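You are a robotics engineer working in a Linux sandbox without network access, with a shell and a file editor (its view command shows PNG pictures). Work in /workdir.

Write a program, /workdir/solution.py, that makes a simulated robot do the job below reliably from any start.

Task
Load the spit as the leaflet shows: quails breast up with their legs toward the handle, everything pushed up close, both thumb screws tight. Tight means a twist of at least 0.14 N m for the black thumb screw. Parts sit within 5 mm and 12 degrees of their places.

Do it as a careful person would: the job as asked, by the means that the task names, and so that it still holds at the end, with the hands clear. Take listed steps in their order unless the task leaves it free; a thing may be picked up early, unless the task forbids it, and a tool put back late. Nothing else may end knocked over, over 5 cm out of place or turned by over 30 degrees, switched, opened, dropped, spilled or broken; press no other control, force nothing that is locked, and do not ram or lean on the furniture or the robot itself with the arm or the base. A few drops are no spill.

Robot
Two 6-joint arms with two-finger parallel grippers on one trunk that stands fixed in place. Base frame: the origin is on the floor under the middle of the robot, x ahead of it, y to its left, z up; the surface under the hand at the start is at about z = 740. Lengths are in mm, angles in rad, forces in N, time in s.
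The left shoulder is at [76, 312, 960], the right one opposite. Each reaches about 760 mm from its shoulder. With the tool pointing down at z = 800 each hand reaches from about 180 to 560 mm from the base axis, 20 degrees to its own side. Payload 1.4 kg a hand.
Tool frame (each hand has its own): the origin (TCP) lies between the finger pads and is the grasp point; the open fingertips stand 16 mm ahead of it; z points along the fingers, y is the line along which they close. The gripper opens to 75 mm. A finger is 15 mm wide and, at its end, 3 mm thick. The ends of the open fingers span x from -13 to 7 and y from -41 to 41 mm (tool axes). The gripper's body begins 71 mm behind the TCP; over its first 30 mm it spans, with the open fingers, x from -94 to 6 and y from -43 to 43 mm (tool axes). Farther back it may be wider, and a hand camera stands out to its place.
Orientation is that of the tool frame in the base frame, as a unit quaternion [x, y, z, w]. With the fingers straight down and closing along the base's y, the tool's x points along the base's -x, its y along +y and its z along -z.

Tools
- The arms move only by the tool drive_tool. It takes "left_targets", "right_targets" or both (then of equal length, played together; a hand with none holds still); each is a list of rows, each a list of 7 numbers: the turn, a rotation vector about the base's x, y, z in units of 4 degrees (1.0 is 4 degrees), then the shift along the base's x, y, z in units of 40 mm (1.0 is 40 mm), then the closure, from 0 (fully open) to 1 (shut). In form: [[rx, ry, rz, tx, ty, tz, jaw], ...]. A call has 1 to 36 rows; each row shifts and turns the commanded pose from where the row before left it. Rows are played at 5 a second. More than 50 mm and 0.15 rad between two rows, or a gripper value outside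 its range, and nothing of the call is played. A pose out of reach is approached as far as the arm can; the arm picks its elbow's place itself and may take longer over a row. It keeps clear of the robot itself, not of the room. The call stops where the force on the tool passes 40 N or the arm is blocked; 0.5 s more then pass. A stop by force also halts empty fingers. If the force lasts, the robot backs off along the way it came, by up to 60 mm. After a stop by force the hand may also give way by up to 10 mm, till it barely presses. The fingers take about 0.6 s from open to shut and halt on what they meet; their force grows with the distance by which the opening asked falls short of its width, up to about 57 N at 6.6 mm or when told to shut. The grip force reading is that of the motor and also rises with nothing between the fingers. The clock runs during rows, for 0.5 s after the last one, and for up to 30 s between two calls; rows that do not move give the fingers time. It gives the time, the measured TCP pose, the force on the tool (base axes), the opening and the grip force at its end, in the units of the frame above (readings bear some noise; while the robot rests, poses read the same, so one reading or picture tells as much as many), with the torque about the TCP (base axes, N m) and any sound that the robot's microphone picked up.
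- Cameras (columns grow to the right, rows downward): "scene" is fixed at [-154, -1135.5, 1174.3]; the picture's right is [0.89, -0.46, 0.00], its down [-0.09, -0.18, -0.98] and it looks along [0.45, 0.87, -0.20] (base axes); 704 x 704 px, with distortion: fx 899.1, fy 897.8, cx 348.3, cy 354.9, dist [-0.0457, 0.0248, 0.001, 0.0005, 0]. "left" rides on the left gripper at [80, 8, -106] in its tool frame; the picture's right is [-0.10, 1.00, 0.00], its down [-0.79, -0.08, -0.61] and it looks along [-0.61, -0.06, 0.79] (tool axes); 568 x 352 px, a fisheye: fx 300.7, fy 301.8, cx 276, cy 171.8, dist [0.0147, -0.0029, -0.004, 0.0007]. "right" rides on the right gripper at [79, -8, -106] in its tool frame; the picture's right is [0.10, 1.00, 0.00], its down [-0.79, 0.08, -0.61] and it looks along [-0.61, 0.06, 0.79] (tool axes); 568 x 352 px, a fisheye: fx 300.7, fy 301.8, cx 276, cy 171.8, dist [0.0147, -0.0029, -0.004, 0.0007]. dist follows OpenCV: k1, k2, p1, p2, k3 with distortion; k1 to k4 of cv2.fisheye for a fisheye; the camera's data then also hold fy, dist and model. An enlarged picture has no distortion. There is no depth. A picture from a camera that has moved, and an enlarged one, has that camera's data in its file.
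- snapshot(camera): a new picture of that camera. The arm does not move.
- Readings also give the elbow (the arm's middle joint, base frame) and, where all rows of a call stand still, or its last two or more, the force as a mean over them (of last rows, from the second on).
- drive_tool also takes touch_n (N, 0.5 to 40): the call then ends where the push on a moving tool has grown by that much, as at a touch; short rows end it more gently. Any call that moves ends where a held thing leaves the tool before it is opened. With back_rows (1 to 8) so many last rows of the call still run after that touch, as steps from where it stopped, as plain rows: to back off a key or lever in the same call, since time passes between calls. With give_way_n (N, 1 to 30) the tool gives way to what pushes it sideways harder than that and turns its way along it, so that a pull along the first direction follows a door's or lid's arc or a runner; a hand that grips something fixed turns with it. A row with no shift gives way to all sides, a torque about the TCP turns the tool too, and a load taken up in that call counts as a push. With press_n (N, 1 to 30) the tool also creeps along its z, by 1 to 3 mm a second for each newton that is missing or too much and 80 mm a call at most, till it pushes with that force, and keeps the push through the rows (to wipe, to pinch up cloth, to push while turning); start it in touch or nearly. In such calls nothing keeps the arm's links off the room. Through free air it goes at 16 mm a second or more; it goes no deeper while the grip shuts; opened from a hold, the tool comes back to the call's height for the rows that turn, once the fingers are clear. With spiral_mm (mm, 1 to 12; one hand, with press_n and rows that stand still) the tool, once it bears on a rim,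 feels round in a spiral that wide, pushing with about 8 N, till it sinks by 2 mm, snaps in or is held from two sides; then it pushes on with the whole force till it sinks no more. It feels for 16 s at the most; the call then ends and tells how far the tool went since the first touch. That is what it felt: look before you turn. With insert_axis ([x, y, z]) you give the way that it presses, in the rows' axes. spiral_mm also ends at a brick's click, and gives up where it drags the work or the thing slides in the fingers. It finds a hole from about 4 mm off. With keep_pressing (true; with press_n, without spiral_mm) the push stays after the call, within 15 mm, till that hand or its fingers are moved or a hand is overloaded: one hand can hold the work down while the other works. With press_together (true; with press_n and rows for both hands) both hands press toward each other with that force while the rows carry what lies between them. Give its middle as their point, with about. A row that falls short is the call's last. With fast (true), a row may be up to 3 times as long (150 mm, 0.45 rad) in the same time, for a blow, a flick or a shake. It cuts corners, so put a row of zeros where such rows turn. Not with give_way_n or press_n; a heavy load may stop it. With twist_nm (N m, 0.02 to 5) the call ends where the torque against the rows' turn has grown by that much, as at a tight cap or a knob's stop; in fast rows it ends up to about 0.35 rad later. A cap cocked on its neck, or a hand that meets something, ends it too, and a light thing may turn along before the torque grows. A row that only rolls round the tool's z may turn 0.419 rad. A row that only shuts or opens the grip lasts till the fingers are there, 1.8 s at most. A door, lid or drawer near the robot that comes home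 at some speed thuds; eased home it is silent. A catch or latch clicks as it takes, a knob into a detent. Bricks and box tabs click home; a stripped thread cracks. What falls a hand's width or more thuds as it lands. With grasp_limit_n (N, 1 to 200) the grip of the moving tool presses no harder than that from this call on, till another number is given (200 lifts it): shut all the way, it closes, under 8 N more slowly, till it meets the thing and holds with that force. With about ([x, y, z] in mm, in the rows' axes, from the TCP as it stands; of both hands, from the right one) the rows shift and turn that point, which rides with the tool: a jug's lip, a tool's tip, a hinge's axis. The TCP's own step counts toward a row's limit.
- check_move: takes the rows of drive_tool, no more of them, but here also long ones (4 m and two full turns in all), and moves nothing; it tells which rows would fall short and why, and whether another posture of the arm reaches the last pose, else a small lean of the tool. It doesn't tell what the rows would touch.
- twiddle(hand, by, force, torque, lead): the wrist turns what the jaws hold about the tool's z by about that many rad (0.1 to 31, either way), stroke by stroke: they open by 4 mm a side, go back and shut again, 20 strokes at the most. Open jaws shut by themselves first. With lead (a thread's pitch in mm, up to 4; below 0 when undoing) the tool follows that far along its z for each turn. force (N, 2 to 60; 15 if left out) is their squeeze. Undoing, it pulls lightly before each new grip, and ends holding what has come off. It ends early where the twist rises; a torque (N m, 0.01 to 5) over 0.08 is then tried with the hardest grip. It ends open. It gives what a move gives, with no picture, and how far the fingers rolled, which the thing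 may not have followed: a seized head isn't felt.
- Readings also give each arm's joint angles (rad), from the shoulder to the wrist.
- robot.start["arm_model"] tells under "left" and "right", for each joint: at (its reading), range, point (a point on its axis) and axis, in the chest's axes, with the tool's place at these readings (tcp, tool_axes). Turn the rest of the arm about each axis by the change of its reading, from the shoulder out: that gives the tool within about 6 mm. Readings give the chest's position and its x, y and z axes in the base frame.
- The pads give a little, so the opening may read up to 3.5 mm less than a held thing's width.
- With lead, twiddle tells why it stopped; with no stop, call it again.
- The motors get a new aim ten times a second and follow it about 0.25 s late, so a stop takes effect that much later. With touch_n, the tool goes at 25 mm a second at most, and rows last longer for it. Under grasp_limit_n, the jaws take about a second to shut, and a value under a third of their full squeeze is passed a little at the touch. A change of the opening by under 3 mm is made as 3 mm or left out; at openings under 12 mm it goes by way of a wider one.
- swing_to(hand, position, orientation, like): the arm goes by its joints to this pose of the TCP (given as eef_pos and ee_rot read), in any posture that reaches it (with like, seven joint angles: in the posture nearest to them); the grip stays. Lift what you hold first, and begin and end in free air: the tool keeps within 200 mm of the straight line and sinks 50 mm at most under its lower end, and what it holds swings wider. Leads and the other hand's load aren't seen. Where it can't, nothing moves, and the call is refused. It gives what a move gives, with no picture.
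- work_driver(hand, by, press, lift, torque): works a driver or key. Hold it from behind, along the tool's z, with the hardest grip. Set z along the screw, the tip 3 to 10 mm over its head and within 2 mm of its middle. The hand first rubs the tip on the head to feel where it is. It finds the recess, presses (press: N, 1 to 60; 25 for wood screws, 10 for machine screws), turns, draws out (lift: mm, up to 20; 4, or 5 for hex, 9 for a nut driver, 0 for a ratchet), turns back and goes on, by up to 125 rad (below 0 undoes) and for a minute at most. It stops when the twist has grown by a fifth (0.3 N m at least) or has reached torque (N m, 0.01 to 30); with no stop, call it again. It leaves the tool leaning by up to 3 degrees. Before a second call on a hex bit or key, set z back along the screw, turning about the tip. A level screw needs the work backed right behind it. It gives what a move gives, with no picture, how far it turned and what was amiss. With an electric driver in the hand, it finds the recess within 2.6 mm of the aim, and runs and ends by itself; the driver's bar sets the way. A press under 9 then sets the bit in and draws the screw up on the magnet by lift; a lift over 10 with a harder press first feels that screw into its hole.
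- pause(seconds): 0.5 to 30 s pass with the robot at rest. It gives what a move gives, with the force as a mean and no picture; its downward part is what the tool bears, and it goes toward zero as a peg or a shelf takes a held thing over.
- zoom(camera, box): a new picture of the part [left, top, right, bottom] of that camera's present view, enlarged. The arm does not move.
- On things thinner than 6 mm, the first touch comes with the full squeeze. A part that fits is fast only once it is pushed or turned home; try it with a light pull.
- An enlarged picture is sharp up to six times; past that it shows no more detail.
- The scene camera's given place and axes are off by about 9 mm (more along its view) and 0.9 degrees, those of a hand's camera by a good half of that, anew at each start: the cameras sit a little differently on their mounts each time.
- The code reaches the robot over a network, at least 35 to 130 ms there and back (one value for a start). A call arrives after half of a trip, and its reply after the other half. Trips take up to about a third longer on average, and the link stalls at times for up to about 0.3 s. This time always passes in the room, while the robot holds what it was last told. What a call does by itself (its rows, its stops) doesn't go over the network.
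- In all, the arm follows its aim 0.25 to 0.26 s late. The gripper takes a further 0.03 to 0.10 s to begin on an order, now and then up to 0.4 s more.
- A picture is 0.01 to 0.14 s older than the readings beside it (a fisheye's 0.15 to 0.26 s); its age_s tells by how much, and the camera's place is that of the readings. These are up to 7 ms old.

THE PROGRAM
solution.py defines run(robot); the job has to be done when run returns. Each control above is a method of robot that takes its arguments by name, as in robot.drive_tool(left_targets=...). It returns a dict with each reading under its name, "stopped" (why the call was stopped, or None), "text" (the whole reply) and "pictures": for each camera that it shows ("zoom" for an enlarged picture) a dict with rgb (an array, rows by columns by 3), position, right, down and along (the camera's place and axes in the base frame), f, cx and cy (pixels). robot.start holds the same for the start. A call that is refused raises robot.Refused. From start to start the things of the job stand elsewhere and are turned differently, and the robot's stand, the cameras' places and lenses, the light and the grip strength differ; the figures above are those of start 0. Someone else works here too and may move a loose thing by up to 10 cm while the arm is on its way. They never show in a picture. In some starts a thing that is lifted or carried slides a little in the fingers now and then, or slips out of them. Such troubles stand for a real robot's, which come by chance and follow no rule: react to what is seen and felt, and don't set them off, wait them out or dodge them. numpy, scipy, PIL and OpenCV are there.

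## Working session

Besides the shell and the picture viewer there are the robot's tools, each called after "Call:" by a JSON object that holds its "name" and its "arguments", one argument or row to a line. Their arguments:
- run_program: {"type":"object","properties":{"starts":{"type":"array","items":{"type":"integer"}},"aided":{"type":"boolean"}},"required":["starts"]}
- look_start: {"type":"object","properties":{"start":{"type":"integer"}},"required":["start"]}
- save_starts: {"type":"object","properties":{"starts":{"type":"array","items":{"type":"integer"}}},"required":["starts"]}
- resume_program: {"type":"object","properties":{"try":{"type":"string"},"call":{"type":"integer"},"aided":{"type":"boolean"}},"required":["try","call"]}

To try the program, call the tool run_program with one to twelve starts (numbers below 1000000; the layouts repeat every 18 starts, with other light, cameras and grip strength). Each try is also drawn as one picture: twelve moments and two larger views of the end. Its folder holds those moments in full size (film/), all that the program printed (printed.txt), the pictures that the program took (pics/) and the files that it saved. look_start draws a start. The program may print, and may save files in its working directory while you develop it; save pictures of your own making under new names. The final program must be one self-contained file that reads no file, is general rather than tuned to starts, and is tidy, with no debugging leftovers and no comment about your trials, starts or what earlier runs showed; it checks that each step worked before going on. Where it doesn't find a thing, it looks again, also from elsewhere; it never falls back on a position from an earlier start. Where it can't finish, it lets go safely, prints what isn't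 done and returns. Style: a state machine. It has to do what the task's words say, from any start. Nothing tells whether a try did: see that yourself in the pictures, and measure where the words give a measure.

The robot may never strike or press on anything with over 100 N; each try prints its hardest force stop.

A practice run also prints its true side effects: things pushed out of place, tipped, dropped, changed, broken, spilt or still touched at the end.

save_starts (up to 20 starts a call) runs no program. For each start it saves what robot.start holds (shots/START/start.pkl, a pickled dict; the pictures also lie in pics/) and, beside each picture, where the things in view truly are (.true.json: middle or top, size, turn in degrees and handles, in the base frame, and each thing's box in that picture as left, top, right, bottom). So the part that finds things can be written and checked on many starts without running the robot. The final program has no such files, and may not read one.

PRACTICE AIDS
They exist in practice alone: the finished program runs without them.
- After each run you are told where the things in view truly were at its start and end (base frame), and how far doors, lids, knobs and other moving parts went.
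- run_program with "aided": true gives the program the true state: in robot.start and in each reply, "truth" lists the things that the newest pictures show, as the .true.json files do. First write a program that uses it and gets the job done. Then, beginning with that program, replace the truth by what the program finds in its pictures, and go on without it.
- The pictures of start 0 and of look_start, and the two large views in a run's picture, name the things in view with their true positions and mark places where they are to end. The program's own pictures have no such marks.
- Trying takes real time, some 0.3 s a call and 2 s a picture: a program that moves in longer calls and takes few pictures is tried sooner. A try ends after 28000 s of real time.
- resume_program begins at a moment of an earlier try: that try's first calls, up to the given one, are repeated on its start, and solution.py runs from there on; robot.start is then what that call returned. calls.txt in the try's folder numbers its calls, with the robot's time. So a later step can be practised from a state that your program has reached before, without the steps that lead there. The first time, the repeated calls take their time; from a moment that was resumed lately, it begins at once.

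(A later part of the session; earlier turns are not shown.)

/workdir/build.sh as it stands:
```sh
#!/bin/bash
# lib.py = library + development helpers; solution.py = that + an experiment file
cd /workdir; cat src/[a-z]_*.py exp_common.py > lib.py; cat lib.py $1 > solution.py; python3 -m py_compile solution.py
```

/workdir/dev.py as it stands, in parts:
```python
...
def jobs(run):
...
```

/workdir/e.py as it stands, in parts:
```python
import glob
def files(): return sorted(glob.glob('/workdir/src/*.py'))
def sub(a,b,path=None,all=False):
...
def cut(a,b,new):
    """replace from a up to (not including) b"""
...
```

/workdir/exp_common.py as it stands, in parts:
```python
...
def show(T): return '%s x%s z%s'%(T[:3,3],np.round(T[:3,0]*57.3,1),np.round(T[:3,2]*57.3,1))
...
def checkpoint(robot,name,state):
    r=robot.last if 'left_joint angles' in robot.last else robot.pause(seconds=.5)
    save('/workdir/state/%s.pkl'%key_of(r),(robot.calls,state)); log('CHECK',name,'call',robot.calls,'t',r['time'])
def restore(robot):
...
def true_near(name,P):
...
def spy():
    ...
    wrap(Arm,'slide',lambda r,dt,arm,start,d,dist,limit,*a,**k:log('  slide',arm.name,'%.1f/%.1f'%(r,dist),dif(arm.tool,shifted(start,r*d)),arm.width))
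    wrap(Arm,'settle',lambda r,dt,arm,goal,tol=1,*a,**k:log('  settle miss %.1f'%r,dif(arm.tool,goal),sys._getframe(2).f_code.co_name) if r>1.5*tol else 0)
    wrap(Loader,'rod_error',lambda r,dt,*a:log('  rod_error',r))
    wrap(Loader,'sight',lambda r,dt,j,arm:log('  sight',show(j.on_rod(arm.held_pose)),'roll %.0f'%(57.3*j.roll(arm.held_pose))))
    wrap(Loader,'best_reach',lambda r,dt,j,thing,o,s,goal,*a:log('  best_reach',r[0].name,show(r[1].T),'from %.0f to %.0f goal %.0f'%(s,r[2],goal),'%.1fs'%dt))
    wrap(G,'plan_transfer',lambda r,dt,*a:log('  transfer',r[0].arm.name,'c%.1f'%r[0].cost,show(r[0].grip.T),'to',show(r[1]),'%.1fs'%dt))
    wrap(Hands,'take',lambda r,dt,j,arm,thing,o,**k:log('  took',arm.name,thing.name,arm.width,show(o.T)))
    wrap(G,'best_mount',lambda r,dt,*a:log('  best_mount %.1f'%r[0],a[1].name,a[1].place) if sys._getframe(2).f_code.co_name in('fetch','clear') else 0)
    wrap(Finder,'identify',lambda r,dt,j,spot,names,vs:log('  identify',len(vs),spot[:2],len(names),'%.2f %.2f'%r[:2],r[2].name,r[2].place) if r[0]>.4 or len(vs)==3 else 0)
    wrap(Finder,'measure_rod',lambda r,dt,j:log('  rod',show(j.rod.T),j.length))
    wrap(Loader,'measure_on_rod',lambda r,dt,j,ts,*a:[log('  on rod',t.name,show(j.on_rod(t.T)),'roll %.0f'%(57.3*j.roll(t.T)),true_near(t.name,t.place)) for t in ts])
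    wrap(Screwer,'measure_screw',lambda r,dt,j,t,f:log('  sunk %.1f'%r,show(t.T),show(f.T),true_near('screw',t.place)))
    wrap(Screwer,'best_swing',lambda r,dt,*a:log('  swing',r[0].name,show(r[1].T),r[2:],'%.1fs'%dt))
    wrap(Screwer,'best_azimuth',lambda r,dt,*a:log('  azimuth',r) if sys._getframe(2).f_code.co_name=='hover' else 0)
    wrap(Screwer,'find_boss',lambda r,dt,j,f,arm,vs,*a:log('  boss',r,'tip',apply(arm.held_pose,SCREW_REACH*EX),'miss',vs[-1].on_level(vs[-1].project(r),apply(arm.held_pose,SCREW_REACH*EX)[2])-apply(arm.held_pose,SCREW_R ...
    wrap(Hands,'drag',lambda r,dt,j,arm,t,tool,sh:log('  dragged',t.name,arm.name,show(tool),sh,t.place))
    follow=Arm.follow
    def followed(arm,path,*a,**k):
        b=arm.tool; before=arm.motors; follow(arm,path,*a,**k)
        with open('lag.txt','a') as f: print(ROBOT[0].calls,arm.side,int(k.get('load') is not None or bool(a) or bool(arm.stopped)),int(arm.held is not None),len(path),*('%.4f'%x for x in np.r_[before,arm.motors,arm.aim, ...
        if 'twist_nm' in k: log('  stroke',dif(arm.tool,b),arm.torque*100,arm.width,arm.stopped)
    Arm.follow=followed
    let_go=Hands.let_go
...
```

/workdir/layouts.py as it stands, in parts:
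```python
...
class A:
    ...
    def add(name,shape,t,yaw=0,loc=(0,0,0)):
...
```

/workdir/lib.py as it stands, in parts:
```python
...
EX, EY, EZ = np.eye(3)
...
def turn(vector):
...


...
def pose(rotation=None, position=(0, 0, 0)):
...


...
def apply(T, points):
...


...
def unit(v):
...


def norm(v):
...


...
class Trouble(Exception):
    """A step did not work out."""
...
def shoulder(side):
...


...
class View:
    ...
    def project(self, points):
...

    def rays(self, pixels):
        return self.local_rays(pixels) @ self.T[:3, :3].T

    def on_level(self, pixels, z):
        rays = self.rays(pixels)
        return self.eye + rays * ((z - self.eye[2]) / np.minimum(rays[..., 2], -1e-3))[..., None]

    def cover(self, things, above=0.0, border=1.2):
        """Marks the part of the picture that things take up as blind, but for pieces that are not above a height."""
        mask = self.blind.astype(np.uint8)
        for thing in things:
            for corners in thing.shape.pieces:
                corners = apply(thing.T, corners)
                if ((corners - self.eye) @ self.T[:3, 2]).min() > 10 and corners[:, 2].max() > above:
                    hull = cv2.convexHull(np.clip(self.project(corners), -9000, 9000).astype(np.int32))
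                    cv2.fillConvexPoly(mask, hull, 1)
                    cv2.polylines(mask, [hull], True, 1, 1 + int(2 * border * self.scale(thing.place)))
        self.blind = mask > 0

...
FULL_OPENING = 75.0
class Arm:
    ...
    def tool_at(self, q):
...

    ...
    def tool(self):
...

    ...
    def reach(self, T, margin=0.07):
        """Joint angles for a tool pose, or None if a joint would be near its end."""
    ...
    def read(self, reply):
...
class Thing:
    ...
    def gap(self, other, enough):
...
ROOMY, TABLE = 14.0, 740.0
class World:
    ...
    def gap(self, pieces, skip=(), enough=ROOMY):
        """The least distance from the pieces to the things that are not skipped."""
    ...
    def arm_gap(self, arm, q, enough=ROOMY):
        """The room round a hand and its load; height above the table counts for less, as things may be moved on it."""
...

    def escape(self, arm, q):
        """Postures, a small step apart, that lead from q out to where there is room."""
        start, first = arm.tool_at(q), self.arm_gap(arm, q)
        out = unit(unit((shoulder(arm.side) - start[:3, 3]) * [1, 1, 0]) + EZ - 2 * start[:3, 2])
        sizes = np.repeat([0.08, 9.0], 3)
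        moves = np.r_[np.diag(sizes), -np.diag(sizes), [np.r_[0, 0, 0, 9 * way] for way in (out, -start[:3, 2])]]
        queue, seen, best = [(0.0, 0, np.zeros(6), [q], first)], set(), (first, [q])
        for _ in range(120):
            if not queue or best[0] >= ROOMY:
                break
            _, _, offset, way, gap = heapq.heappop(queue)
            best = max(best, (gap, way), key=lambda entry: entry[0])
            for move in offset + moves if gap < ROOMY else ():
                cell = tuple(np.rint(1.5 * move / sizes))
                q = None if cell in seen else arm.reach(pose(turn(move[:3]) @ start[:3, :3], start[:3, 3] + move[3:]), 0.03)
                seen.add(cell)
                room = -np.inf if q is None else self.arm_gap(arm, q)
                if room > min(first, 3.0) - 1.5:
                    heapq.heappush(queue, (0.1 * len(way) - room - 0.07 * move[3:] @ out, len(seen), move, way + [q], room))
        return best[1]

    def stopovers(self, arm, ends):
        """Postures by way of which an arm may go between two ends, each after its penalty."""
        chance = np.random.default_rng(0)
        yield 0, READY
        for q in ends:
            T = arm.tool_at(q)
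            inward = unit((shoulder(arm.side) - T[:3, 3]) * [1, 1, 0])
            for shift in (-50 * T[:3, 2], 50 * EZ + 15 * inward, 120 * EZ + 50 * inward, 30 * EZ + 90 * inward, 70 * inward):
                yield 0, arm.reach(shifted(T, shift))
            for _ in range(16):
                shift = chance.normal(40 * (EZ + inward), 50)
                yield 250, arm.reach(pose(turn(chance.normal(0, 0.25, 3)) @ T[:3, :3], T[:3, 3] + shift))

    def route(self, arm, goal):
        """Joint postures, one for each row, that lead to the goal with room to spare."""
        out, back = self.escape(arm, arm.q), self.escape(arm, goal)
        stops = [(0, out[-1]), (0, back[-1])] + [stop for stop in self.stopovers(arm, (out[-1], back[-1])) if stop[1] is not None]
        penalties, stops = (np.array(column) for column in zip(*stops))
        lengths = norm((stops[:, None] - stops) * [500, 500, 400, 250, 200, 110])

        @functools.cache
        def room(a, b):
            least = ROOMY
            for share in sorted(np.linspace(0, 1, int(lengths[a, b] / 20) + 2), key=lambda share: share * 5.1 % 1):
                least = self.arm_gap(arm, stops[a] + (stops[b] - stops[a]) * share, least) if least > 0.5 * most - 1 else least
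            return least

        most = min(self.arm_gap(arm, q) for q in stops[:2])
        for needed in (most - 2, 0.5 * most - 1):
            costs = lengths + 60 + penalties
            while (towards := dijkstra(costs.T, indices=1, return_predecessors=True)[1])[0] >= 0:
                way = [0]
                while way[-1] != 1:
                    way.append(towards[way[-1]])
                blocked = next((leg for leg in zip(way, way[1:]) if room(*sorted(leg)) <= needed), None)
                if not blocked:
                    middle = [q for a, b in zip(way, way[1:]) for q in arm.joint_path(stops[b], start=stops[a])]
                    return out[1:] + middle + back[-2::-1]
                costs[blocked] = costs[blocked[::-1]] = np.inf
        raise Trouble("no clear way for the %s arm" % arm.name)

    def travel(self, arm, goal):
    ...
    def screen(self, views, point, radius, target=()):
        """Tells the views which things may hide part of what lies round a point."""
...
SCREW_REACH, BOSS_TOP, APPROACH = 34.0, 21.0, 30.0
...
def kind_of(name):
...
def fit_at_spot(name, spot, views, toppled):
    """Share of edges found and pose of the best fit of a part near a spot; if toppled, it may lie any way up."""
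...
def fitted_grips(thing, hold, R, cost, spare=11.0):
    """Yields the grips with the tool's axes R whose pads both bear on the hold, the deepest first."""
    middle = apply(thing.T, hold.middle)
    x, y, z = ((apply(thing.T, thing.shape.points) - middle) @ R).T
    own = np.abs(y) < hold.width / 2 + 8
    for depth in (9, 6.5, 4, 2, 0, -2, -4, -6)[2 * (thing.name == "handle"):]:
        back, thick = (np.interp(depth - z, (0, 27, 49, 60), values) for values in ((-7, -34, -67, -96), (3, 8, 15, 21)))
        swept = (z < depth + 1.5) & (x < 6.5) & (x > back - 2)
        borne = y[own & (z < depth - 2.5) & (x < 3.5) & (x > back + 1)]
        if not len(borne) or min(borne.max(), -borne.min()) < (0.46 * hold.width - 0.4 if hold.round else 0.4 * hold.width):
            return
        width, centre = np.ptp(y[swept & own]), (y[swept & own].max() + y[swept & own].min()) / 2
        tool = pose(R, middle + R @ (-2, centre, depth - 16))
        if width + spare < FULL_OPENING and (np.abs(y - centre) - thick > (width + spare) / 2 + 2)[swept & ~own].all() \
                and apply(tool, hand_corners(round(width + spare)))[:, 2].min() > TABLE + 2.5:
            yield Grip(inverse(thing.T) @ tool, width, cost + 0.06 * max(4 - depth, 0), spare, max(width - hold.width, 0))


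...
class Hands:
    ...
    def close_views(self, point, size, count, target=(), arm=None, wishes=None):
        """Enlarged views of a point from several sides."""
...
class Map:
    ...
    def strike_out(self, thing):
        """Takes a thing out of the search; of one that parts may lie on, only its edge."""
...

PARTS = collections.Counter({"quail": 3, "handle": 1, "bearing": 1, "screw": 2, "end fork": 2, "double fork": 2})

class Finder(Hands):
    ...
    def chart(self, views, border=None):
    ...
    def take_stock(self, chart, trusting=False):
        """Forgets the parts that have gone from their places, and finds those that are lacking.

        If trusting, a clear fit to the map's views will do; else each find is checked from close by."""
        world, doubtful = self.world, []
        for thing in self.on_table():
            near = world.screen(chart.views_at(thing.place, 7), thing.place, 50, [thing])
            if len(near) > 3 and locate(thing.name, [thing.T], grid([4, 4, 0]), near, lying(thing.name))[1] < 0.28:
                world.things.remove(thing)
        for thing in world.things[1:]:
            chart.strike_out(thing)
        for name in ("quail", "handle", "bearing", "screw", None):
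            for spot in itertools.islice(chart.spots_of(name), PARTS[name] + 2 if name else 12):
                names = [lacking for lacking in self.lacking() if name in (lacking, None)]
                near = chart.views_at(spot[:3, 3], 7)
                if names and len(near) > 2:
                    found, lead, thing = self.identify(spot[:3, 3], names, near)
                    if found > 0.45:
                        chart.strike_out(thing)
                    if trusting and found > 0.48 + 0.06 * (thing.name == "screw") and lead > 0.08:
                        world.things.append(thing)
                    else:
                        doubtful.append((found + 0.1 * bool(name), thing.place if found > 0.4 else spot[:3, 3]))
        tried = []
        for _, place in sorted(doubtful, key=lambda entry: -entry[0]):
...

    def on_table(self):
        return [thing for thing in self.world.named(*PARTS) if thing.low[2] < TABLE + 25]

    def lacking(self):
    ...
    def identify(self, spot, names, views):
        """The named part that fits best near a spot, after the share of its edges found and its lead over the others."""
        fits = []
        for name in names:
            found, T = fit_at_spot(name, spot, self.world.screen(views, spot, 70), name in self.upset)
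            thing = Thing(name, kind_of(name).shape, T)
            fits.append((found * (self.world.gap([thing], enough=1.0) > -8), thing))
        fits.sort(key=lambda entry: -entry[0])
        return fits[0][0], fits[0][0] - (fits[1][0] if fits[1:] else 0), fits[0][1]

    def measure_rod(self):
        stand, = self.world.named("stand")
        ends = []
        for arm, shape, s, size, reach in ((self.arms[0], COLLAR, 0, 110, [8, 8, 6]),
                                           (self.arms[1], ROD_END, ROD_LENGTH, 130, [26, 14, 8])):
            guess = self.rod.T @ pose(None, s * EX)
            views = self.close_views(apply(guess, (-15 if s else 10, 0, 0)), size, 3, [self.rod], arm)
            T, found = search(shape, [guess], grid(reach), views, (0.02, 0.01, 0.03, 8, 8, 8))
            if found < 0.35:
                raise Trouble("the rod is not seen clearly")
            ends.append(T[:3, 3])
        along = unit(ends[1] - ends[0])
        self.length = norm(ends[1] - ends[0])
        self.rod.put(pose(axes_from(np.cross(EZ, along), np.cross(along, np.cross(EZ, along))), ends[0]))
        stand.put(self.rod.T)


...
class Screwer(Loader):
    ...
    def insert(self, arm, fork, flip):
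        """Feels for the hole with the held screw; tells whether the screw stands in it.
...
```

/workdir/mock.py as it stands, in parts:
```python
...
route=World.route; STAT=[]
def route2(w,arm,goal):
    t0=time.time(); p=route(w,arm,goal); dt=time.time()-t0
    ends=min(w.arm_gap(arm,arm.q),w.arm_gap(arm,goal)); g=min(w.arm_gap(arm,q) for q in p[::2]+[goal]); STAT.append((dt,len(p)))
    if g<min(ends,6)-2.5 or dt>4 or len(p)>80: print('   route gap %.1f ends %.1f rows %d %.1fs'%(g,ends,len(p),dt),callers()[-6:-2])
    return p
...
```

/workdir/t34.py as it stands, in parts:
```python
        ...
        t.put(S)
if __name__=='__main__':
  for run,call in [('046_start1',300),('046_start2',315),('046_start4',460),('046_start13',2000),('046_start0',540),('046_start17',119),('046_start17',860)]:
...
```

```bash
cd /workdir && cat > ed6.py <<'EOF'
from e import *
sub('''        tool = pose(R, middle + R @ (-2, centre, depth - 16))
        if width + spare < FULL_OPENING and (np.abs''','''        tool = pose(R, middle + R @ (-2, centre, depth - 16))
        if width < min(FULL_OPENING - spare, hold.width + 4 if hold.round else np.inf) \\
                and (np.abs''')
cut('''        If trusting, a clear fit''','''        world, doubtful = self.world, []''','''        If trusting, a clear fit to the map's views will do for a part with a colour of its own.
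        Any other find is checked from close by."""
''')
cut('''                    found, lead, thing = self.identify(spot[:3, 3], names, near)''','''    def on_table''','''                    found, thing = self.identify(spot[:3, 3], names, near)
                    if found > 0.45:
                        chart.strike_out(thing)
                    if trusting and name and found > 0.48 + 0.06 * (name == "screw"):
                        world.things.append(thing)
                    else:
                        doubtful.append((found + 0.1 * bool(name), thing.place if found > 0.4 else spot[:3, 3]))
        tried = []
        for _, place in sorted(doubtful, key=lambda entry: -entry[0]):
            place, names = np.r_[place[:2], TABLE], self.lacking()
            known = tried + [thing.place for thing in self.on_table()]
            if names and len(tried) < 3 + 2 * len(names) + len(known) * trusting and \\
                    all(norm((place - other)[:2]) > 24 for other in known):
                tried.append(place)
                names = sorted(set(names + FORKS * any(name in FORKS for name in names)))
                with contextlib.suppress(Trouble):
                    found, thing = self.identify(place, names, self.close_views(place + 16 * EZ, 150, 3))
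                    if found > kind_of(thing.name).sure + 0.06 * (thing.name in FORKS):
                        world.things.append(thing)

''')
cut('''        """The named part that fits best near a spot, after''','''    def measure_rod''','''        """The named part that fits best near a spot and is not known yet, after the share of its edges found."""
        fits = []
        for name in names:
            found, T = fit_at_spot(name, spot, self.world.screen(views, spot, 70), name in self.upset)
            thing = Thing(name, kind_of(name).shape, T)
            new = all(norm(thing.place - other.place) > 15 for other in self.on_table())
            fits.append((found * (new and self.world.gap([thing], enough=1.0) > -8), thing))
        return max(fits, key=lambda entry: entry[0])

''')
sub('''PARTS = collections.Counter(''','''FORKS = ["end fork", "double fork"]
PARTS = collections.Counter(''')
EOF
python3 ed6.py; python3 - <<'EOF'
import re
s=open('/workdir/exp_common.py').read()
s=s.replace("""'%.2f %.2f'%r[:2],r[2].name,r[2].place) if r[0]>.4""","""'%.2f'%r[0],r[1].name,show(r[1].T),true_near(r[1].name,r[1].place)) if r[0]>.4""")
s=s.replace("""'miss',vs[-1].on_level(vs[-1].project(r),apply(arm.held_pose,SCREW_REACH*EX)[2])-apply(arm.held_pose,SCREW_REACH*EX),""","")
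open('/workdir/exp_common.py','w').write(s)
EOF
python3 - <<'EOF'
import sys; sys.path.insert(0,'/workdir')
from e import *
cut('''    def on_level(self''','''    def cover(''','')
EOF
grep -n "\.rays(\|\.torque" src/*.py; ./build.sh exp9.py; ./L 046 0 515 640 150 | grep -vE "settle miss|rod_error" | head -60; grep -h "identify 3" runs/046_start*/log.txt | cut -c1-120 | head -60
```

```text
src/b_robot.py:111:        self.torque = np.zeros(3)
src/b_robot.py:172:        self.width, self.torque = reply[self.name + "_width"], np.array(reply[self.name + "_torque"])
 520   observe quail 0.54 [564.0 61.7 762.9] y-94.3 r[0.0 0.0 1.6] d[0.6 -1.8 2.2] TRUE [570, 63, 767] y-95 t0
 520   transfer left c2.8 [-5.4 -0.9 8.3] x[-56.3 -0.1 -10.8] z[10.4 16.4 -53.9] to [330.0 220.0 761.5] x[-28.7 -49.6 0.0] z[0.0 0.0 57.3] 3.8s
 525   take quail 0.50 [566.7 63.5 762.6] y-94.9 r[-0.0 0.0 -0.6] d[-2.1 2.6 -0.3] TRUE [570, 63, 767] y-95 t0
 532   took left quail 53.5 [-5.4 -0.9 8.3] x[-56.3 -0.1 -10.8] z[10.4 16.4 -53.9]
 533 TROUBLE Trouble no clear way for the left arm ['clear', 'transfer', 'put_down', 'go', 'travel', 'route']
 533 CHECK recover (60s) call 533 t 900.8
 533 STATE recover quail
 543   slide left 15.9/19.0 r[-0.0 -0.1 -0.1] d[0.3 -0.3 0.1] 53.5
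 543   let_go quail [276.8 30.3 -59.6] x[57.1 -4.8 -0.4] z[0.4 0.3 57.3]
 556   observe quail 0.71 [567.7 62.6 764.0] y-99.5 r[0.3 -0.3 -4.6] d[1.2 1.7 2.5] TRUE [573, 63, 767] y-99 t0
 557 CHECK clear (87s) call 557 t 946.6
 557 STATE clear quail
 563   observe quail 0.62 [568.2 62.2 765.7] y-99.9 r[0.4 -0.1 -0.4] d[0.4 0.6 1.7] TRUE [573, 63, 767] y-99 t0
 563   transfer left c6.5 [-3.1 -3.4 11.1] x[-55.2 -15.2 -1.4] z[-3.6 18.1 -54.2] to [330.0 220.0 761.5] x[-28.7 -49.6 0.0] z[0.0 0.0 57.3] 4.7s
 567   take quail 0.62 [570.1 64.8 765.2] y-99.5 r[0.2 0.0 0.4] d[-2.9 1.5 -0.5] TRUE [573, 63, 767] y-99 t0
 572   took left quail 53.5 [-3.1 -3.4 11.1] x[-55.2 -15.2 -1.4] z[-3.6 18.1 -54.2]
 573 TROUBLE Trouble no clear way for the left arm ['clear', 'transfer', 'put_down', 'go', 'travel', 'route']
 573 CHECK recover (55s) call 573 t 977.6
 573 STATE recover quail
 583   slide left 16.8/19.0 r[0.3 0.1 -0.5] d[0.4 -1.0 0.2] 52.4
 583   let_go quail [279.0 38.3 -56.8] x[56.4 -10.0 0.7] z[-0.9 -1.0 57.3]
 596   observe quail 0.55 [577.0 59.9 765.0] y-90.3 r[0.9 -0.6 9.9] d[1.0 3.4 3.5] TRUE [581, 62, 767] y-90 t0
 597 CHECK clear (75s) call 597 t 1021.5
 597 STATE clear quail
 603   observe quail 0.47 [578.1 57.3 765.2] y-90.4 r[0.6 0.1 -0.1] d[2.6 1.1 0.2] TRUE [581, 62, 767] y-90 t0
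 603   transfer left c7.2 [-5.5 -3.0 11.6] x[-56.0 5.2 -10.8] z[12.0 24.4 -50.5] to [330.0 220.0 761.5] x[-28.7 -49.6 0.0] z[0.0 0.0 57.3] 3.9s
 607   take quail 0.29 [571.9 65.1 766.1] y-94.7 r[-0.3 -0.1 -4.3] d[-7.0 -5.9 -0.1] TRUE [581, 62, 767] y-90 t0
 607 TROUBLE Missing the quail is not where it was ['<module>', 'clear', 'transfer', 'lift', 'take']
 608 CHECK recover (46s) call 608 t 1049.4
 608 STATE recover quail
 619   observe quail 0.73 [575.6 61.2 762.2] y-89.6 r[-0.9 0.2 0.8] d[-3.1 -2.2 -4.0] TRUE [581, 62, 767] y-90 t0
 620 CHECK clear (25s) call 620 t 1070.0
 620 STATE clear quail
 626   observe quail 0.44 [577.9 58.1 763.1] y-90.7 r[-0.1 -0.5 -1.1] d[3.2 2.3 0.9] TRUE [581, 62, 767] y-90 t0
 626   transfer left c7.0 [-5.6 -2.9 11.7] x[-55.9 5.4 -11.3] z[12.5 23.9 -50.5] to [330.0 220.0 761.5] x[-28.7 -49.6 0.0] z[0.0 0.0 57.3] 4.0s
 630   take quail 0.40 [575.6 65.9 765.2] y-90.1 r[0.2 -0.0 -0.3] d[-5.4 -0.5 -0.3] TRUE [581, 62, 767] y-90 t0
 635   took left quail 55.1 [-5.6 -2.9 11.7] x[-55.9 5.4 -11.3] z[12.5 23.9 -50.5]
 636 TROUBLE Trouble no clear way for the left arm ['clear', 'transfer', 'put_down', 'go', 'travel', 'route']
 636 CHECK recover (60s) call 636 t 1105.8
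 636 SPENT 2216 173.05993545 {'swing_to': array([2.0, 1.7, 1.6]), 'pause': array([131.0, 237.1, 12517.9]), 'snapshot': array([36.0, 59.7, 0.0]), 'driv
 101   identify 3 [455.2 102.5] 3 0.64 0.45 screw [454.9 104.0 756.4]
 110   identify 3 [435.6 495.8] 3 0.73 0.54 screw [437.4 496.4 755.5]
 119   identify 3 [503.4 151.4] 2 0.72 0.57 bearing [503.4 152.0 755.8]
 128   identify 3 [496.8 515.6] 1 0.61 0.61 end fork [497.3 516.2 753.0]
 357   identify 3 [608.0 126.0] 1 0.51 0.51 end fork [625.4 146.6 751.5]
 101   identify 3 [416.7 192.3] 1 0.59 0.59 screw [415.3 192.5 755.4]
 180   identify 3 [478.0 -204.0] 1 0.38 0.38 double fork [477.0 -165.3 763.3]
 180   identify 3 [494.0 16.0] 1 0.37 0.37 double fork [509.1 -16.4 743.9]
 180   identify 3 [482.0 -226.0] 1 0.34 0.34 double fork [473.5 -253.5 746.1]
 180   identify 3 [436.0 -222.0] 1 0.00 0.00 double fork [444.3 -232.0 757.7]
 180   identify 3 [480.0 -248.0] 1 0.33 0.33 double fork [473.4 -253.4 746.0]
 180   identify 3 [336.0 -160.0] 1 0.00 0.00 double fork [321.2 -191.5 759.0]
 189   identify 3 [485.5 -152.4] 1 0.30 0.30 double fork [485.3 -138.2 754.9]
 198   identify 3 [478.0 -204.0] 1 0.29 0.29 double fork [481.9 -198.8 758.9]
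 207   identify 3 [488.0 -112.0] 1 0.28 0.28 double fork [480.0 -127.9 747.9]
 218   identify 3 [494.0 16.0] 1 0.22 0.22 double fork [464.2 27.6 752.4]
 228   identify 3 [490.0 -76.0] 1 0.22 0.22 double fork [507.2 -76.9 757.3]
 237   identify 3 [480.0 -248.0] 1 0.29 0.29 double fork [480.1 -232.0 755.0]
 246   identify 3 [492.0 -40.0] 1 0.29 0.29 double fork [509.6 -61.4 758.2]
 255   identify 3 [436.0 -222.0] 1 0.00 0.00 double fork [446.6 -183.3 763.1]
 264   identify 3 [336.0 -160.0] 1 0.00 0.00 double fork [324.1 -191.8 746.9]
 367   identify 3 [478.3 401.3] 1 0.29 0.29 double fork [492.9 405.8 747.7]
 376   identify 3 [484.7 480.3] 1 0.35 0.35 double fork [484.3 478.5 745.2]
 385   identify 3 [312.2 175.8] 1 0.65 0.65 double fork [312.4 176.8 752.2]
 394   identify 3 [537.2 230.5] 1 0.64 0.64 double fork [536.7 231.7 753.1]
 599   identify 3 [581.0 -233.7] 1 0.28 0.28 double fork [578.9 -232.8 744.5]
 608   identify 3 [608.0 -246.0] 1 0.29 0.29 double fork [598.2 -238.5 765.7]
 617   identify 3 [558.0 -270.0] 1 0.34 0.34 double fork [575.1 -240.5 766.2]
 720   identify 3 [529.6 229.0] 1 0.31 0.31 double fork [543.0 229.5 746.2]
 730   identify 3 [579.5 -234.4] 1 0.37 0.37 double fork [580.9 -232.4 760.2]
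 739   identify 3 [398.0 -188.0] 1 0.29 0.29 double fork [403.5 -220.3 756.4]
 748   identify 3 [314.0 -542.0] 1 0.33 0.33 double fork [308.1 -518.8 753.8]
 757   identify 3 [324.0 -186.0] 1 0.27 0.27 double fork [349.3 -181.9 756.5]
 890   identify 3 [530.0 229.4] 1 0.22 0.22 double fork [529.3 227.4 746.8]
 900   identify 3 [579.7 -234.3] 1 0.36 0.36 double fork [581.3 -233.5 759.3]
 909   identify 3 [314.0 -542.0] 1 0.37 0.37 double fork [308.4 -513.0 754.6]
 918   identify 3 [354.0 -182.0] 1 0.27 0.27 double fork [365.7 -180.5 751.8]
 927   identify 3 [398.0 -186.0] 1 0.29 0.29 double fork [370.7 -180.4 753.5]
1060   identify 3 [536.1 229.3] 1 0.43 0.43 double fork [523.7 228.8 740.1]
1070   identify 3 [578.2 -233.7] 1 0.38 0.38 double fork [582.4 -233.4 756.6]
1079   identify 3 [354.2 -185.7] 1 0.33 0.33 double fork [358.5 -179.9 753.7]
1088   identify 3 [396.0 -184.0] 1 0.26 0.26 double fork [364.6 -180.6 753.5]
1097   identify 3 [312.0 -540.0] 1 0.30 0.30 double fork [287.5 -516.8 753.5]
1230   identify 3 [530.0 229.4] 1 0.27 0.27 double fork [530.9 232.2 754.3]
1240   identify 3 [578.7 -234.3] 1 0.37 0.37 double fork [580.7 -232.7 761.5]
1249   identify 3 [315.2 -510.1] 1 0.28 0.28 double fork [309.0 -498.9 753.3]
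1259   identify 3 [424.0 12.0] 1 0.41 0.41 double fork [424.5 -16.8 750.2]
1269   identify 3 [374.0 -182.0] 1 0.32 0.32 double fork [361.6 -179.5 754.5]
1402   identify 3 [532.1 230.0] 1 0.27 0.27 double fork [533.7 227.0 747.9]
1412   identify 3 [578.8 -234.0] 1 0.41 0.41 double fork [575.3 -231.8 751.1]
1421   identify 3 [391.8 -517.8] 1 0.29 0.29 double fork [399.8 -518.0 755.0]
1430   identify 3 [398.5 -219.1] 1 0.24 0.24 double fork [400.4 -236.5 742.0]
1439   identify 3 [312.0 -528.0] 1 0.27 0.27 double fork [289.3 -509.6 752.9]
1572   identify 3 [530.1 229.2] 1 0.21 0.21 double fork [533.0 229.8 750.8]
1582   identify 3 [579.4 -234.2] 1 0.37 0.37 double fork [581.5 -233.1 757.9]
1591   identify 3 [314.0 -542.0] 1 0.35 0.35 double fork [308.4 -514.9 755.2]
1600   identify 3 [318.0 -236.0] 1 0.32 0.32 double fork [312.7 -234.8 754.6]
1609   identify 3 [398.0 -188.0] 1 0.32 0.32 double fork [405.5 -215.8 752.6]
```

```bash
cd /workdir && python3 - <<'EOF'
import sys; sys.path.insert(0,'/workdir')
from e import *
cut('''    def rays(self, pixels):''','''    def cover(''','')
sub('''        self.torque = np.zeros(3)
''','')
sub('''        self.width, self.torque = reply[self.name + "_width"], np.array(reply[self.name + "_torque"])
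        self.stopped, self.rested = reply["stopped"], False''','''        self.width, self.stopped, self.rested = reply[self.name + "_width"], reply["stopped"], False''')
s=open('/workdir/exp_common.py').read()
s=s.replace("arm.torque*100,","np.array(ROBOT[0].read[arm.name+'_torque'])*100,")
open('/workdir/exp_common.py','w').write(s)
EOF
./build.sh exp9.py; cat > t35.py <<'EOF'
from dev import *
J=jobs('046_start0')
for c in (533,573,636):
    j,s=J[c]; arm=j.arms[0]; W=j.world
    T=pose(turn(np.arctan2(-49.6,-28.7)*EZ),(330,220,761.5+22))@arm.grasp
    goal=arm.reach(T,.04); print(c,show(arm.tool),'gap',W.arm_gap(arm,arm.q),W.arm_gap(arm,goal),arm.q*57.3,goal*57.3)
    t0=time.time(); out=W.escape(arm,arm.q); print(' escape',len(out),W.arm_gap(arm,out[-1]),arm.tool_at(out[-1])[:3,3],'%.1fs'%(time.time()-t0))
    print([(t.name,t.place.round()) for t in W.things if norm(t.place-arm.tool[:3,3])<250])
    t0=time.time()
    try: p=W.route(arm,goal); print(' rows',len(p),min(W.arm_gap(arm,q) for q in p),[arm.tool_at(q)[:3,3].round() for q in p[::4]])
    except Trouble as e: print(' ',e)
    print(' %.1fs'%(time.time()-t0))
EOF
timeout 600 python3 t35.py
```

```text
533 [553.8  76.9 788.1] x[  4.   56.3 -10. ] z[ 13.9 -10.6 -54.6] gap 5.804510198598592 7.699999999999959 [ 26.6  64.3  53.   46.1  86.2 -65.6] [  14.4   12.1  142.    13.3   75.2 -102.1]
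 escape 16 6.443778193593181 [526.7 139.9 788.2] 1.1s
[('leaflet', array([605., -67., 744.])), ('quail', array([564.,  62., 763.])), ('quail', array([367.,  22., 766.])), ('screw', array([389., 173., 753.])), ('end fork', array([536., 305., 821.])), ('double fork', array([ 471., -129.,  751.])), ('double fork', array([472.,  11., 751.]))]
  no clear way for the left arm
 0.9s
573 [559.7  69.5 796.6] x[-5.7 57.  -2.2] z[ 18.6  -0.2 -54.2] gap 0.5915945342502198 7.69999999999992 [ 30.5  70.2  40.5  53.5  98.7 -54.8] [ 24.   11.2 145.1   5.8  91.3 -80.7]
 escape 24 14.0 [577.7  78.5 814.6] 0.8s
[('leaflet', array([605., -67., 744.])), ('quail', array([568.,  62., 766.])), ('quail', array([367.,  22., 766.])), ('screw', array([389., 173., 753.])), ('end fork', array([536., 305., 821.])), ('double fork', array([ 471., -129.,  751.])), ('double fork', array([472.,  11., 751.]))]
  no clear way for the left arm
 1.3s
636 [558.8  78.4 795.2] x[  5.4  56.  -10.8] z[ 24.3 -12.1 -50.5] gap 5.353602378963288 7.699999999999999 [ 27.3  54.8  73.6  24.1  89.9 -65.6] [  10.6    8.3  150.3    2.6   69.5 -108.8]
 escape 16 7.96118277907247 [567.8 141.4 795.2] 1.5s
[('leaflet', array([605., -67., 744.])), ('quail', array([576.,  61., 765.])), ('quail', array([367.,  22., 766.])), ('screw', array([389., 173., 753.])), ('end fork', array([536., 305., 821.])), ('double fork', array([ 471., -129.,  751.])), ('double fork', array([472.,  11., 751.]))]
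  no clear way for the left arm
 1.4s
```

```bash
cd /workdir && cat > ed7.py <<'EOF'
from e import *
cut('''    def escape(self, arm, q):''','''    def stopovers''','''    def escape(self, arm, q, climb):
        """Postures, a small step apart, that lead from q out to where there is room, and up by as much as climb."""
        start, first = arm.tool_at(q), self.arm_gap(arm, q)
        out = unit(unit((shoulder(arm.side) - start[:3, 3]) * [1, 1, 0]) + EZ - 2 * start[:3, 2])
        sizes, enough = np.repeat([0.08, 9.0], 3), ROOMY + 0.3 * climb
        moves = np.r_[np.diag(sizes), -np.diag(sizes), [np.r_[0, 0, 0, 9 * way] for way in (out, -start[:3, 2])]]
        queue, seen, best = [(0.0, 0, np.zeros(6), [q], first)], set(), (first, [q])
        for _ in range(120 + climb):
            if not queue or best[0] >= enough:
                break
            _, _, offset, way, worth = heapq.heappop(queue)
            best = max(best, (worth, way), key=lambda entry: entry[0])
            for move in offset + moves if worth < enough else ():
                cell = tuple(np.rint(1.5 * move / sizes))
                q = None if cell in seen else arm.reach(pose(turn(move[:3]) @ start[:3, :3], start[:3, 3] + move[3:]), 0.03)
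                seen.add(cell)
                room = -np.inf if q is None else self.arm_gap(arm, q)
                if room > min(first, 3.0) - 1.5:
                    worth = room + 0.3 * np.clip(move[5], 0, climb)
                    heapq.heappush(queue, (0.1 * len(way) - worth - 0.07 * move[3:] @ out, len(seen), move, way + [q], worth))
        return best[1]

''')
sub('''    def route(self, arm, goal):
        """Joint postures, one for each row, that lead to the goal with room to spare."""
        out, back = self.escape(arm, arm.q), self.escape(arm, goal)
''','''    def route(self, arm, goal, climb=0):
        """Joint postures, one for each row, that lead to the goal with room to spare."""
        out, back = self.escape(arm, arm.q, climb), self.escape(arm, goal, climb)
''')
sub('''        raise Trouble("no clear way for the %s arm" % arm.name)
''','''        if climb:
            raise Trouble("no clear way for the %s arm" % arm.name)
        return self.route(arm, goal, 100)
''')
EOF
python3 ed7.py; ./build.sh exp9.py; sed -i 's/W.escape(arm,arm.q)/W.escape(arm,arm.q,100)/' t35.py; sed -i 's/def route2(w,arm,goal):/def route2(w,arm,goal,*a):/; s/p=route(w,arm,goal)/p=route(w,arm,goal,*a)/' mock.py; timeout 600 python3 t35.py | grep -v leaflet
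```

```text
533 [553.8  76.9 788.1] x[  4.   56.3 -10. ] z[ 13.9 -10.6 -54.6] gap 5.804510198598592 7.699999999999959 [ 26.6  64.3  53.   46.1  86.2 -65.6] [  14.4   12.1  142.    13.3   75.2 -102.1]
 escape 16 6.443778193593181 [526.7 139.9 788.2] 1.4s
  no clear way for the left arm
 2.7s
573 [559.7  69.5 796.6] x[-5.7 57.  -2.2] z[ 18.6  -0.2 -54.2] gap 0.5915945342502198 7.69999999999992 [ 30.5  70.2  40.5  53.5  98.7 -54.8] [ 24.   11.2 145.1   5.8  91.3 -80.7]
 escape 34 14.0 [582.5  79.6 822.4] 1.8s
  no clear way for the left arm
 2.8s
636 [558.8  78.4 795.2] x[  5.4  56.  -10.8] z[ 24.3 -12.1 -50.5] gap 5.353602378963288 7.699999999999999 [ 27.3  54.8  73.6  24.1  89.9 -65.6] [  10.6    8.3  150.3    2.6   69.5 -108.8]
 escape 48 13.216396609387948 [581.1 197.6 829.6] 1.6s
  no clear way for the left arm
 2.9s
```

```bash
cd /workdir && cat > t36.py <<'EOF'
from dev import *
def rrt(W,arm,start,seed=0,budget=4000):
    chance=np.random.default_rng(seed); first=W.arm_gap(arm,start); need=min(first-1,3.5)
    T0=arm.tool_at(start); nodes=[np.zeros(6)]; ways=[[start]]; scale=np.repeat([110.,1],3); n=0
    for k in range(budget):
        target=chance.normal(np.r_[0,0,0,0,0,70],np.r_[.45,.45,.45,60,60,50])
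        d=norm((np.array(nodes)-target)*scale); i=d.argmin(); step=(target-nodes[i])*9/d[i]; node,way=nodes[i],ways[i]
        for _ in range(int(d[i]/9)):
            node=node+step; q=arm.reach(pose(turn(node[:3])@T0[:3,:3],T0[:3,3]+node[3:]),.03)
            if q is None: break
            n+=1; room=W.arm_gap(arm,q)
            if room<need: break
            way=way+[q]; nodes.append(node); ways.append(way)
            if node[5]>85 and room>=ROOMY: return way,k,n
    return None,k,n
if __name__=='__main__':
  J=jobs('046_start0')
  for c in (533,573,636):
    j,s=J[c]; arm=j.arms[0]; W=j.world
    for seed in range(3):
        t0=time.time(); way,k,n=rrt(W,arm,arm.q,seed); print(c,k,n,'%.1fs'%(time.time()-t0),way and (len(way),min(W.arm_gap(arm,q) for q in way[2:]),[arm.tool_at(q)[:3,3].round() for q in way[::5]],show(arm.tool_at(way[-1]))),flush=True)
EOF
timeout 600 python3 t36.py
```

```text
533 3999 3548 2.9s None
533 3999 3761 3.2s None
533 3999 3579 3.3s None
573 3999 3377 3.1s None
573 3999 3675 3.1s None
573 3999 3457 3.0s None
636 3999 4032 3.2s None
636 3999 4087 3.4s None
636 3999 3974 3.3s None
```

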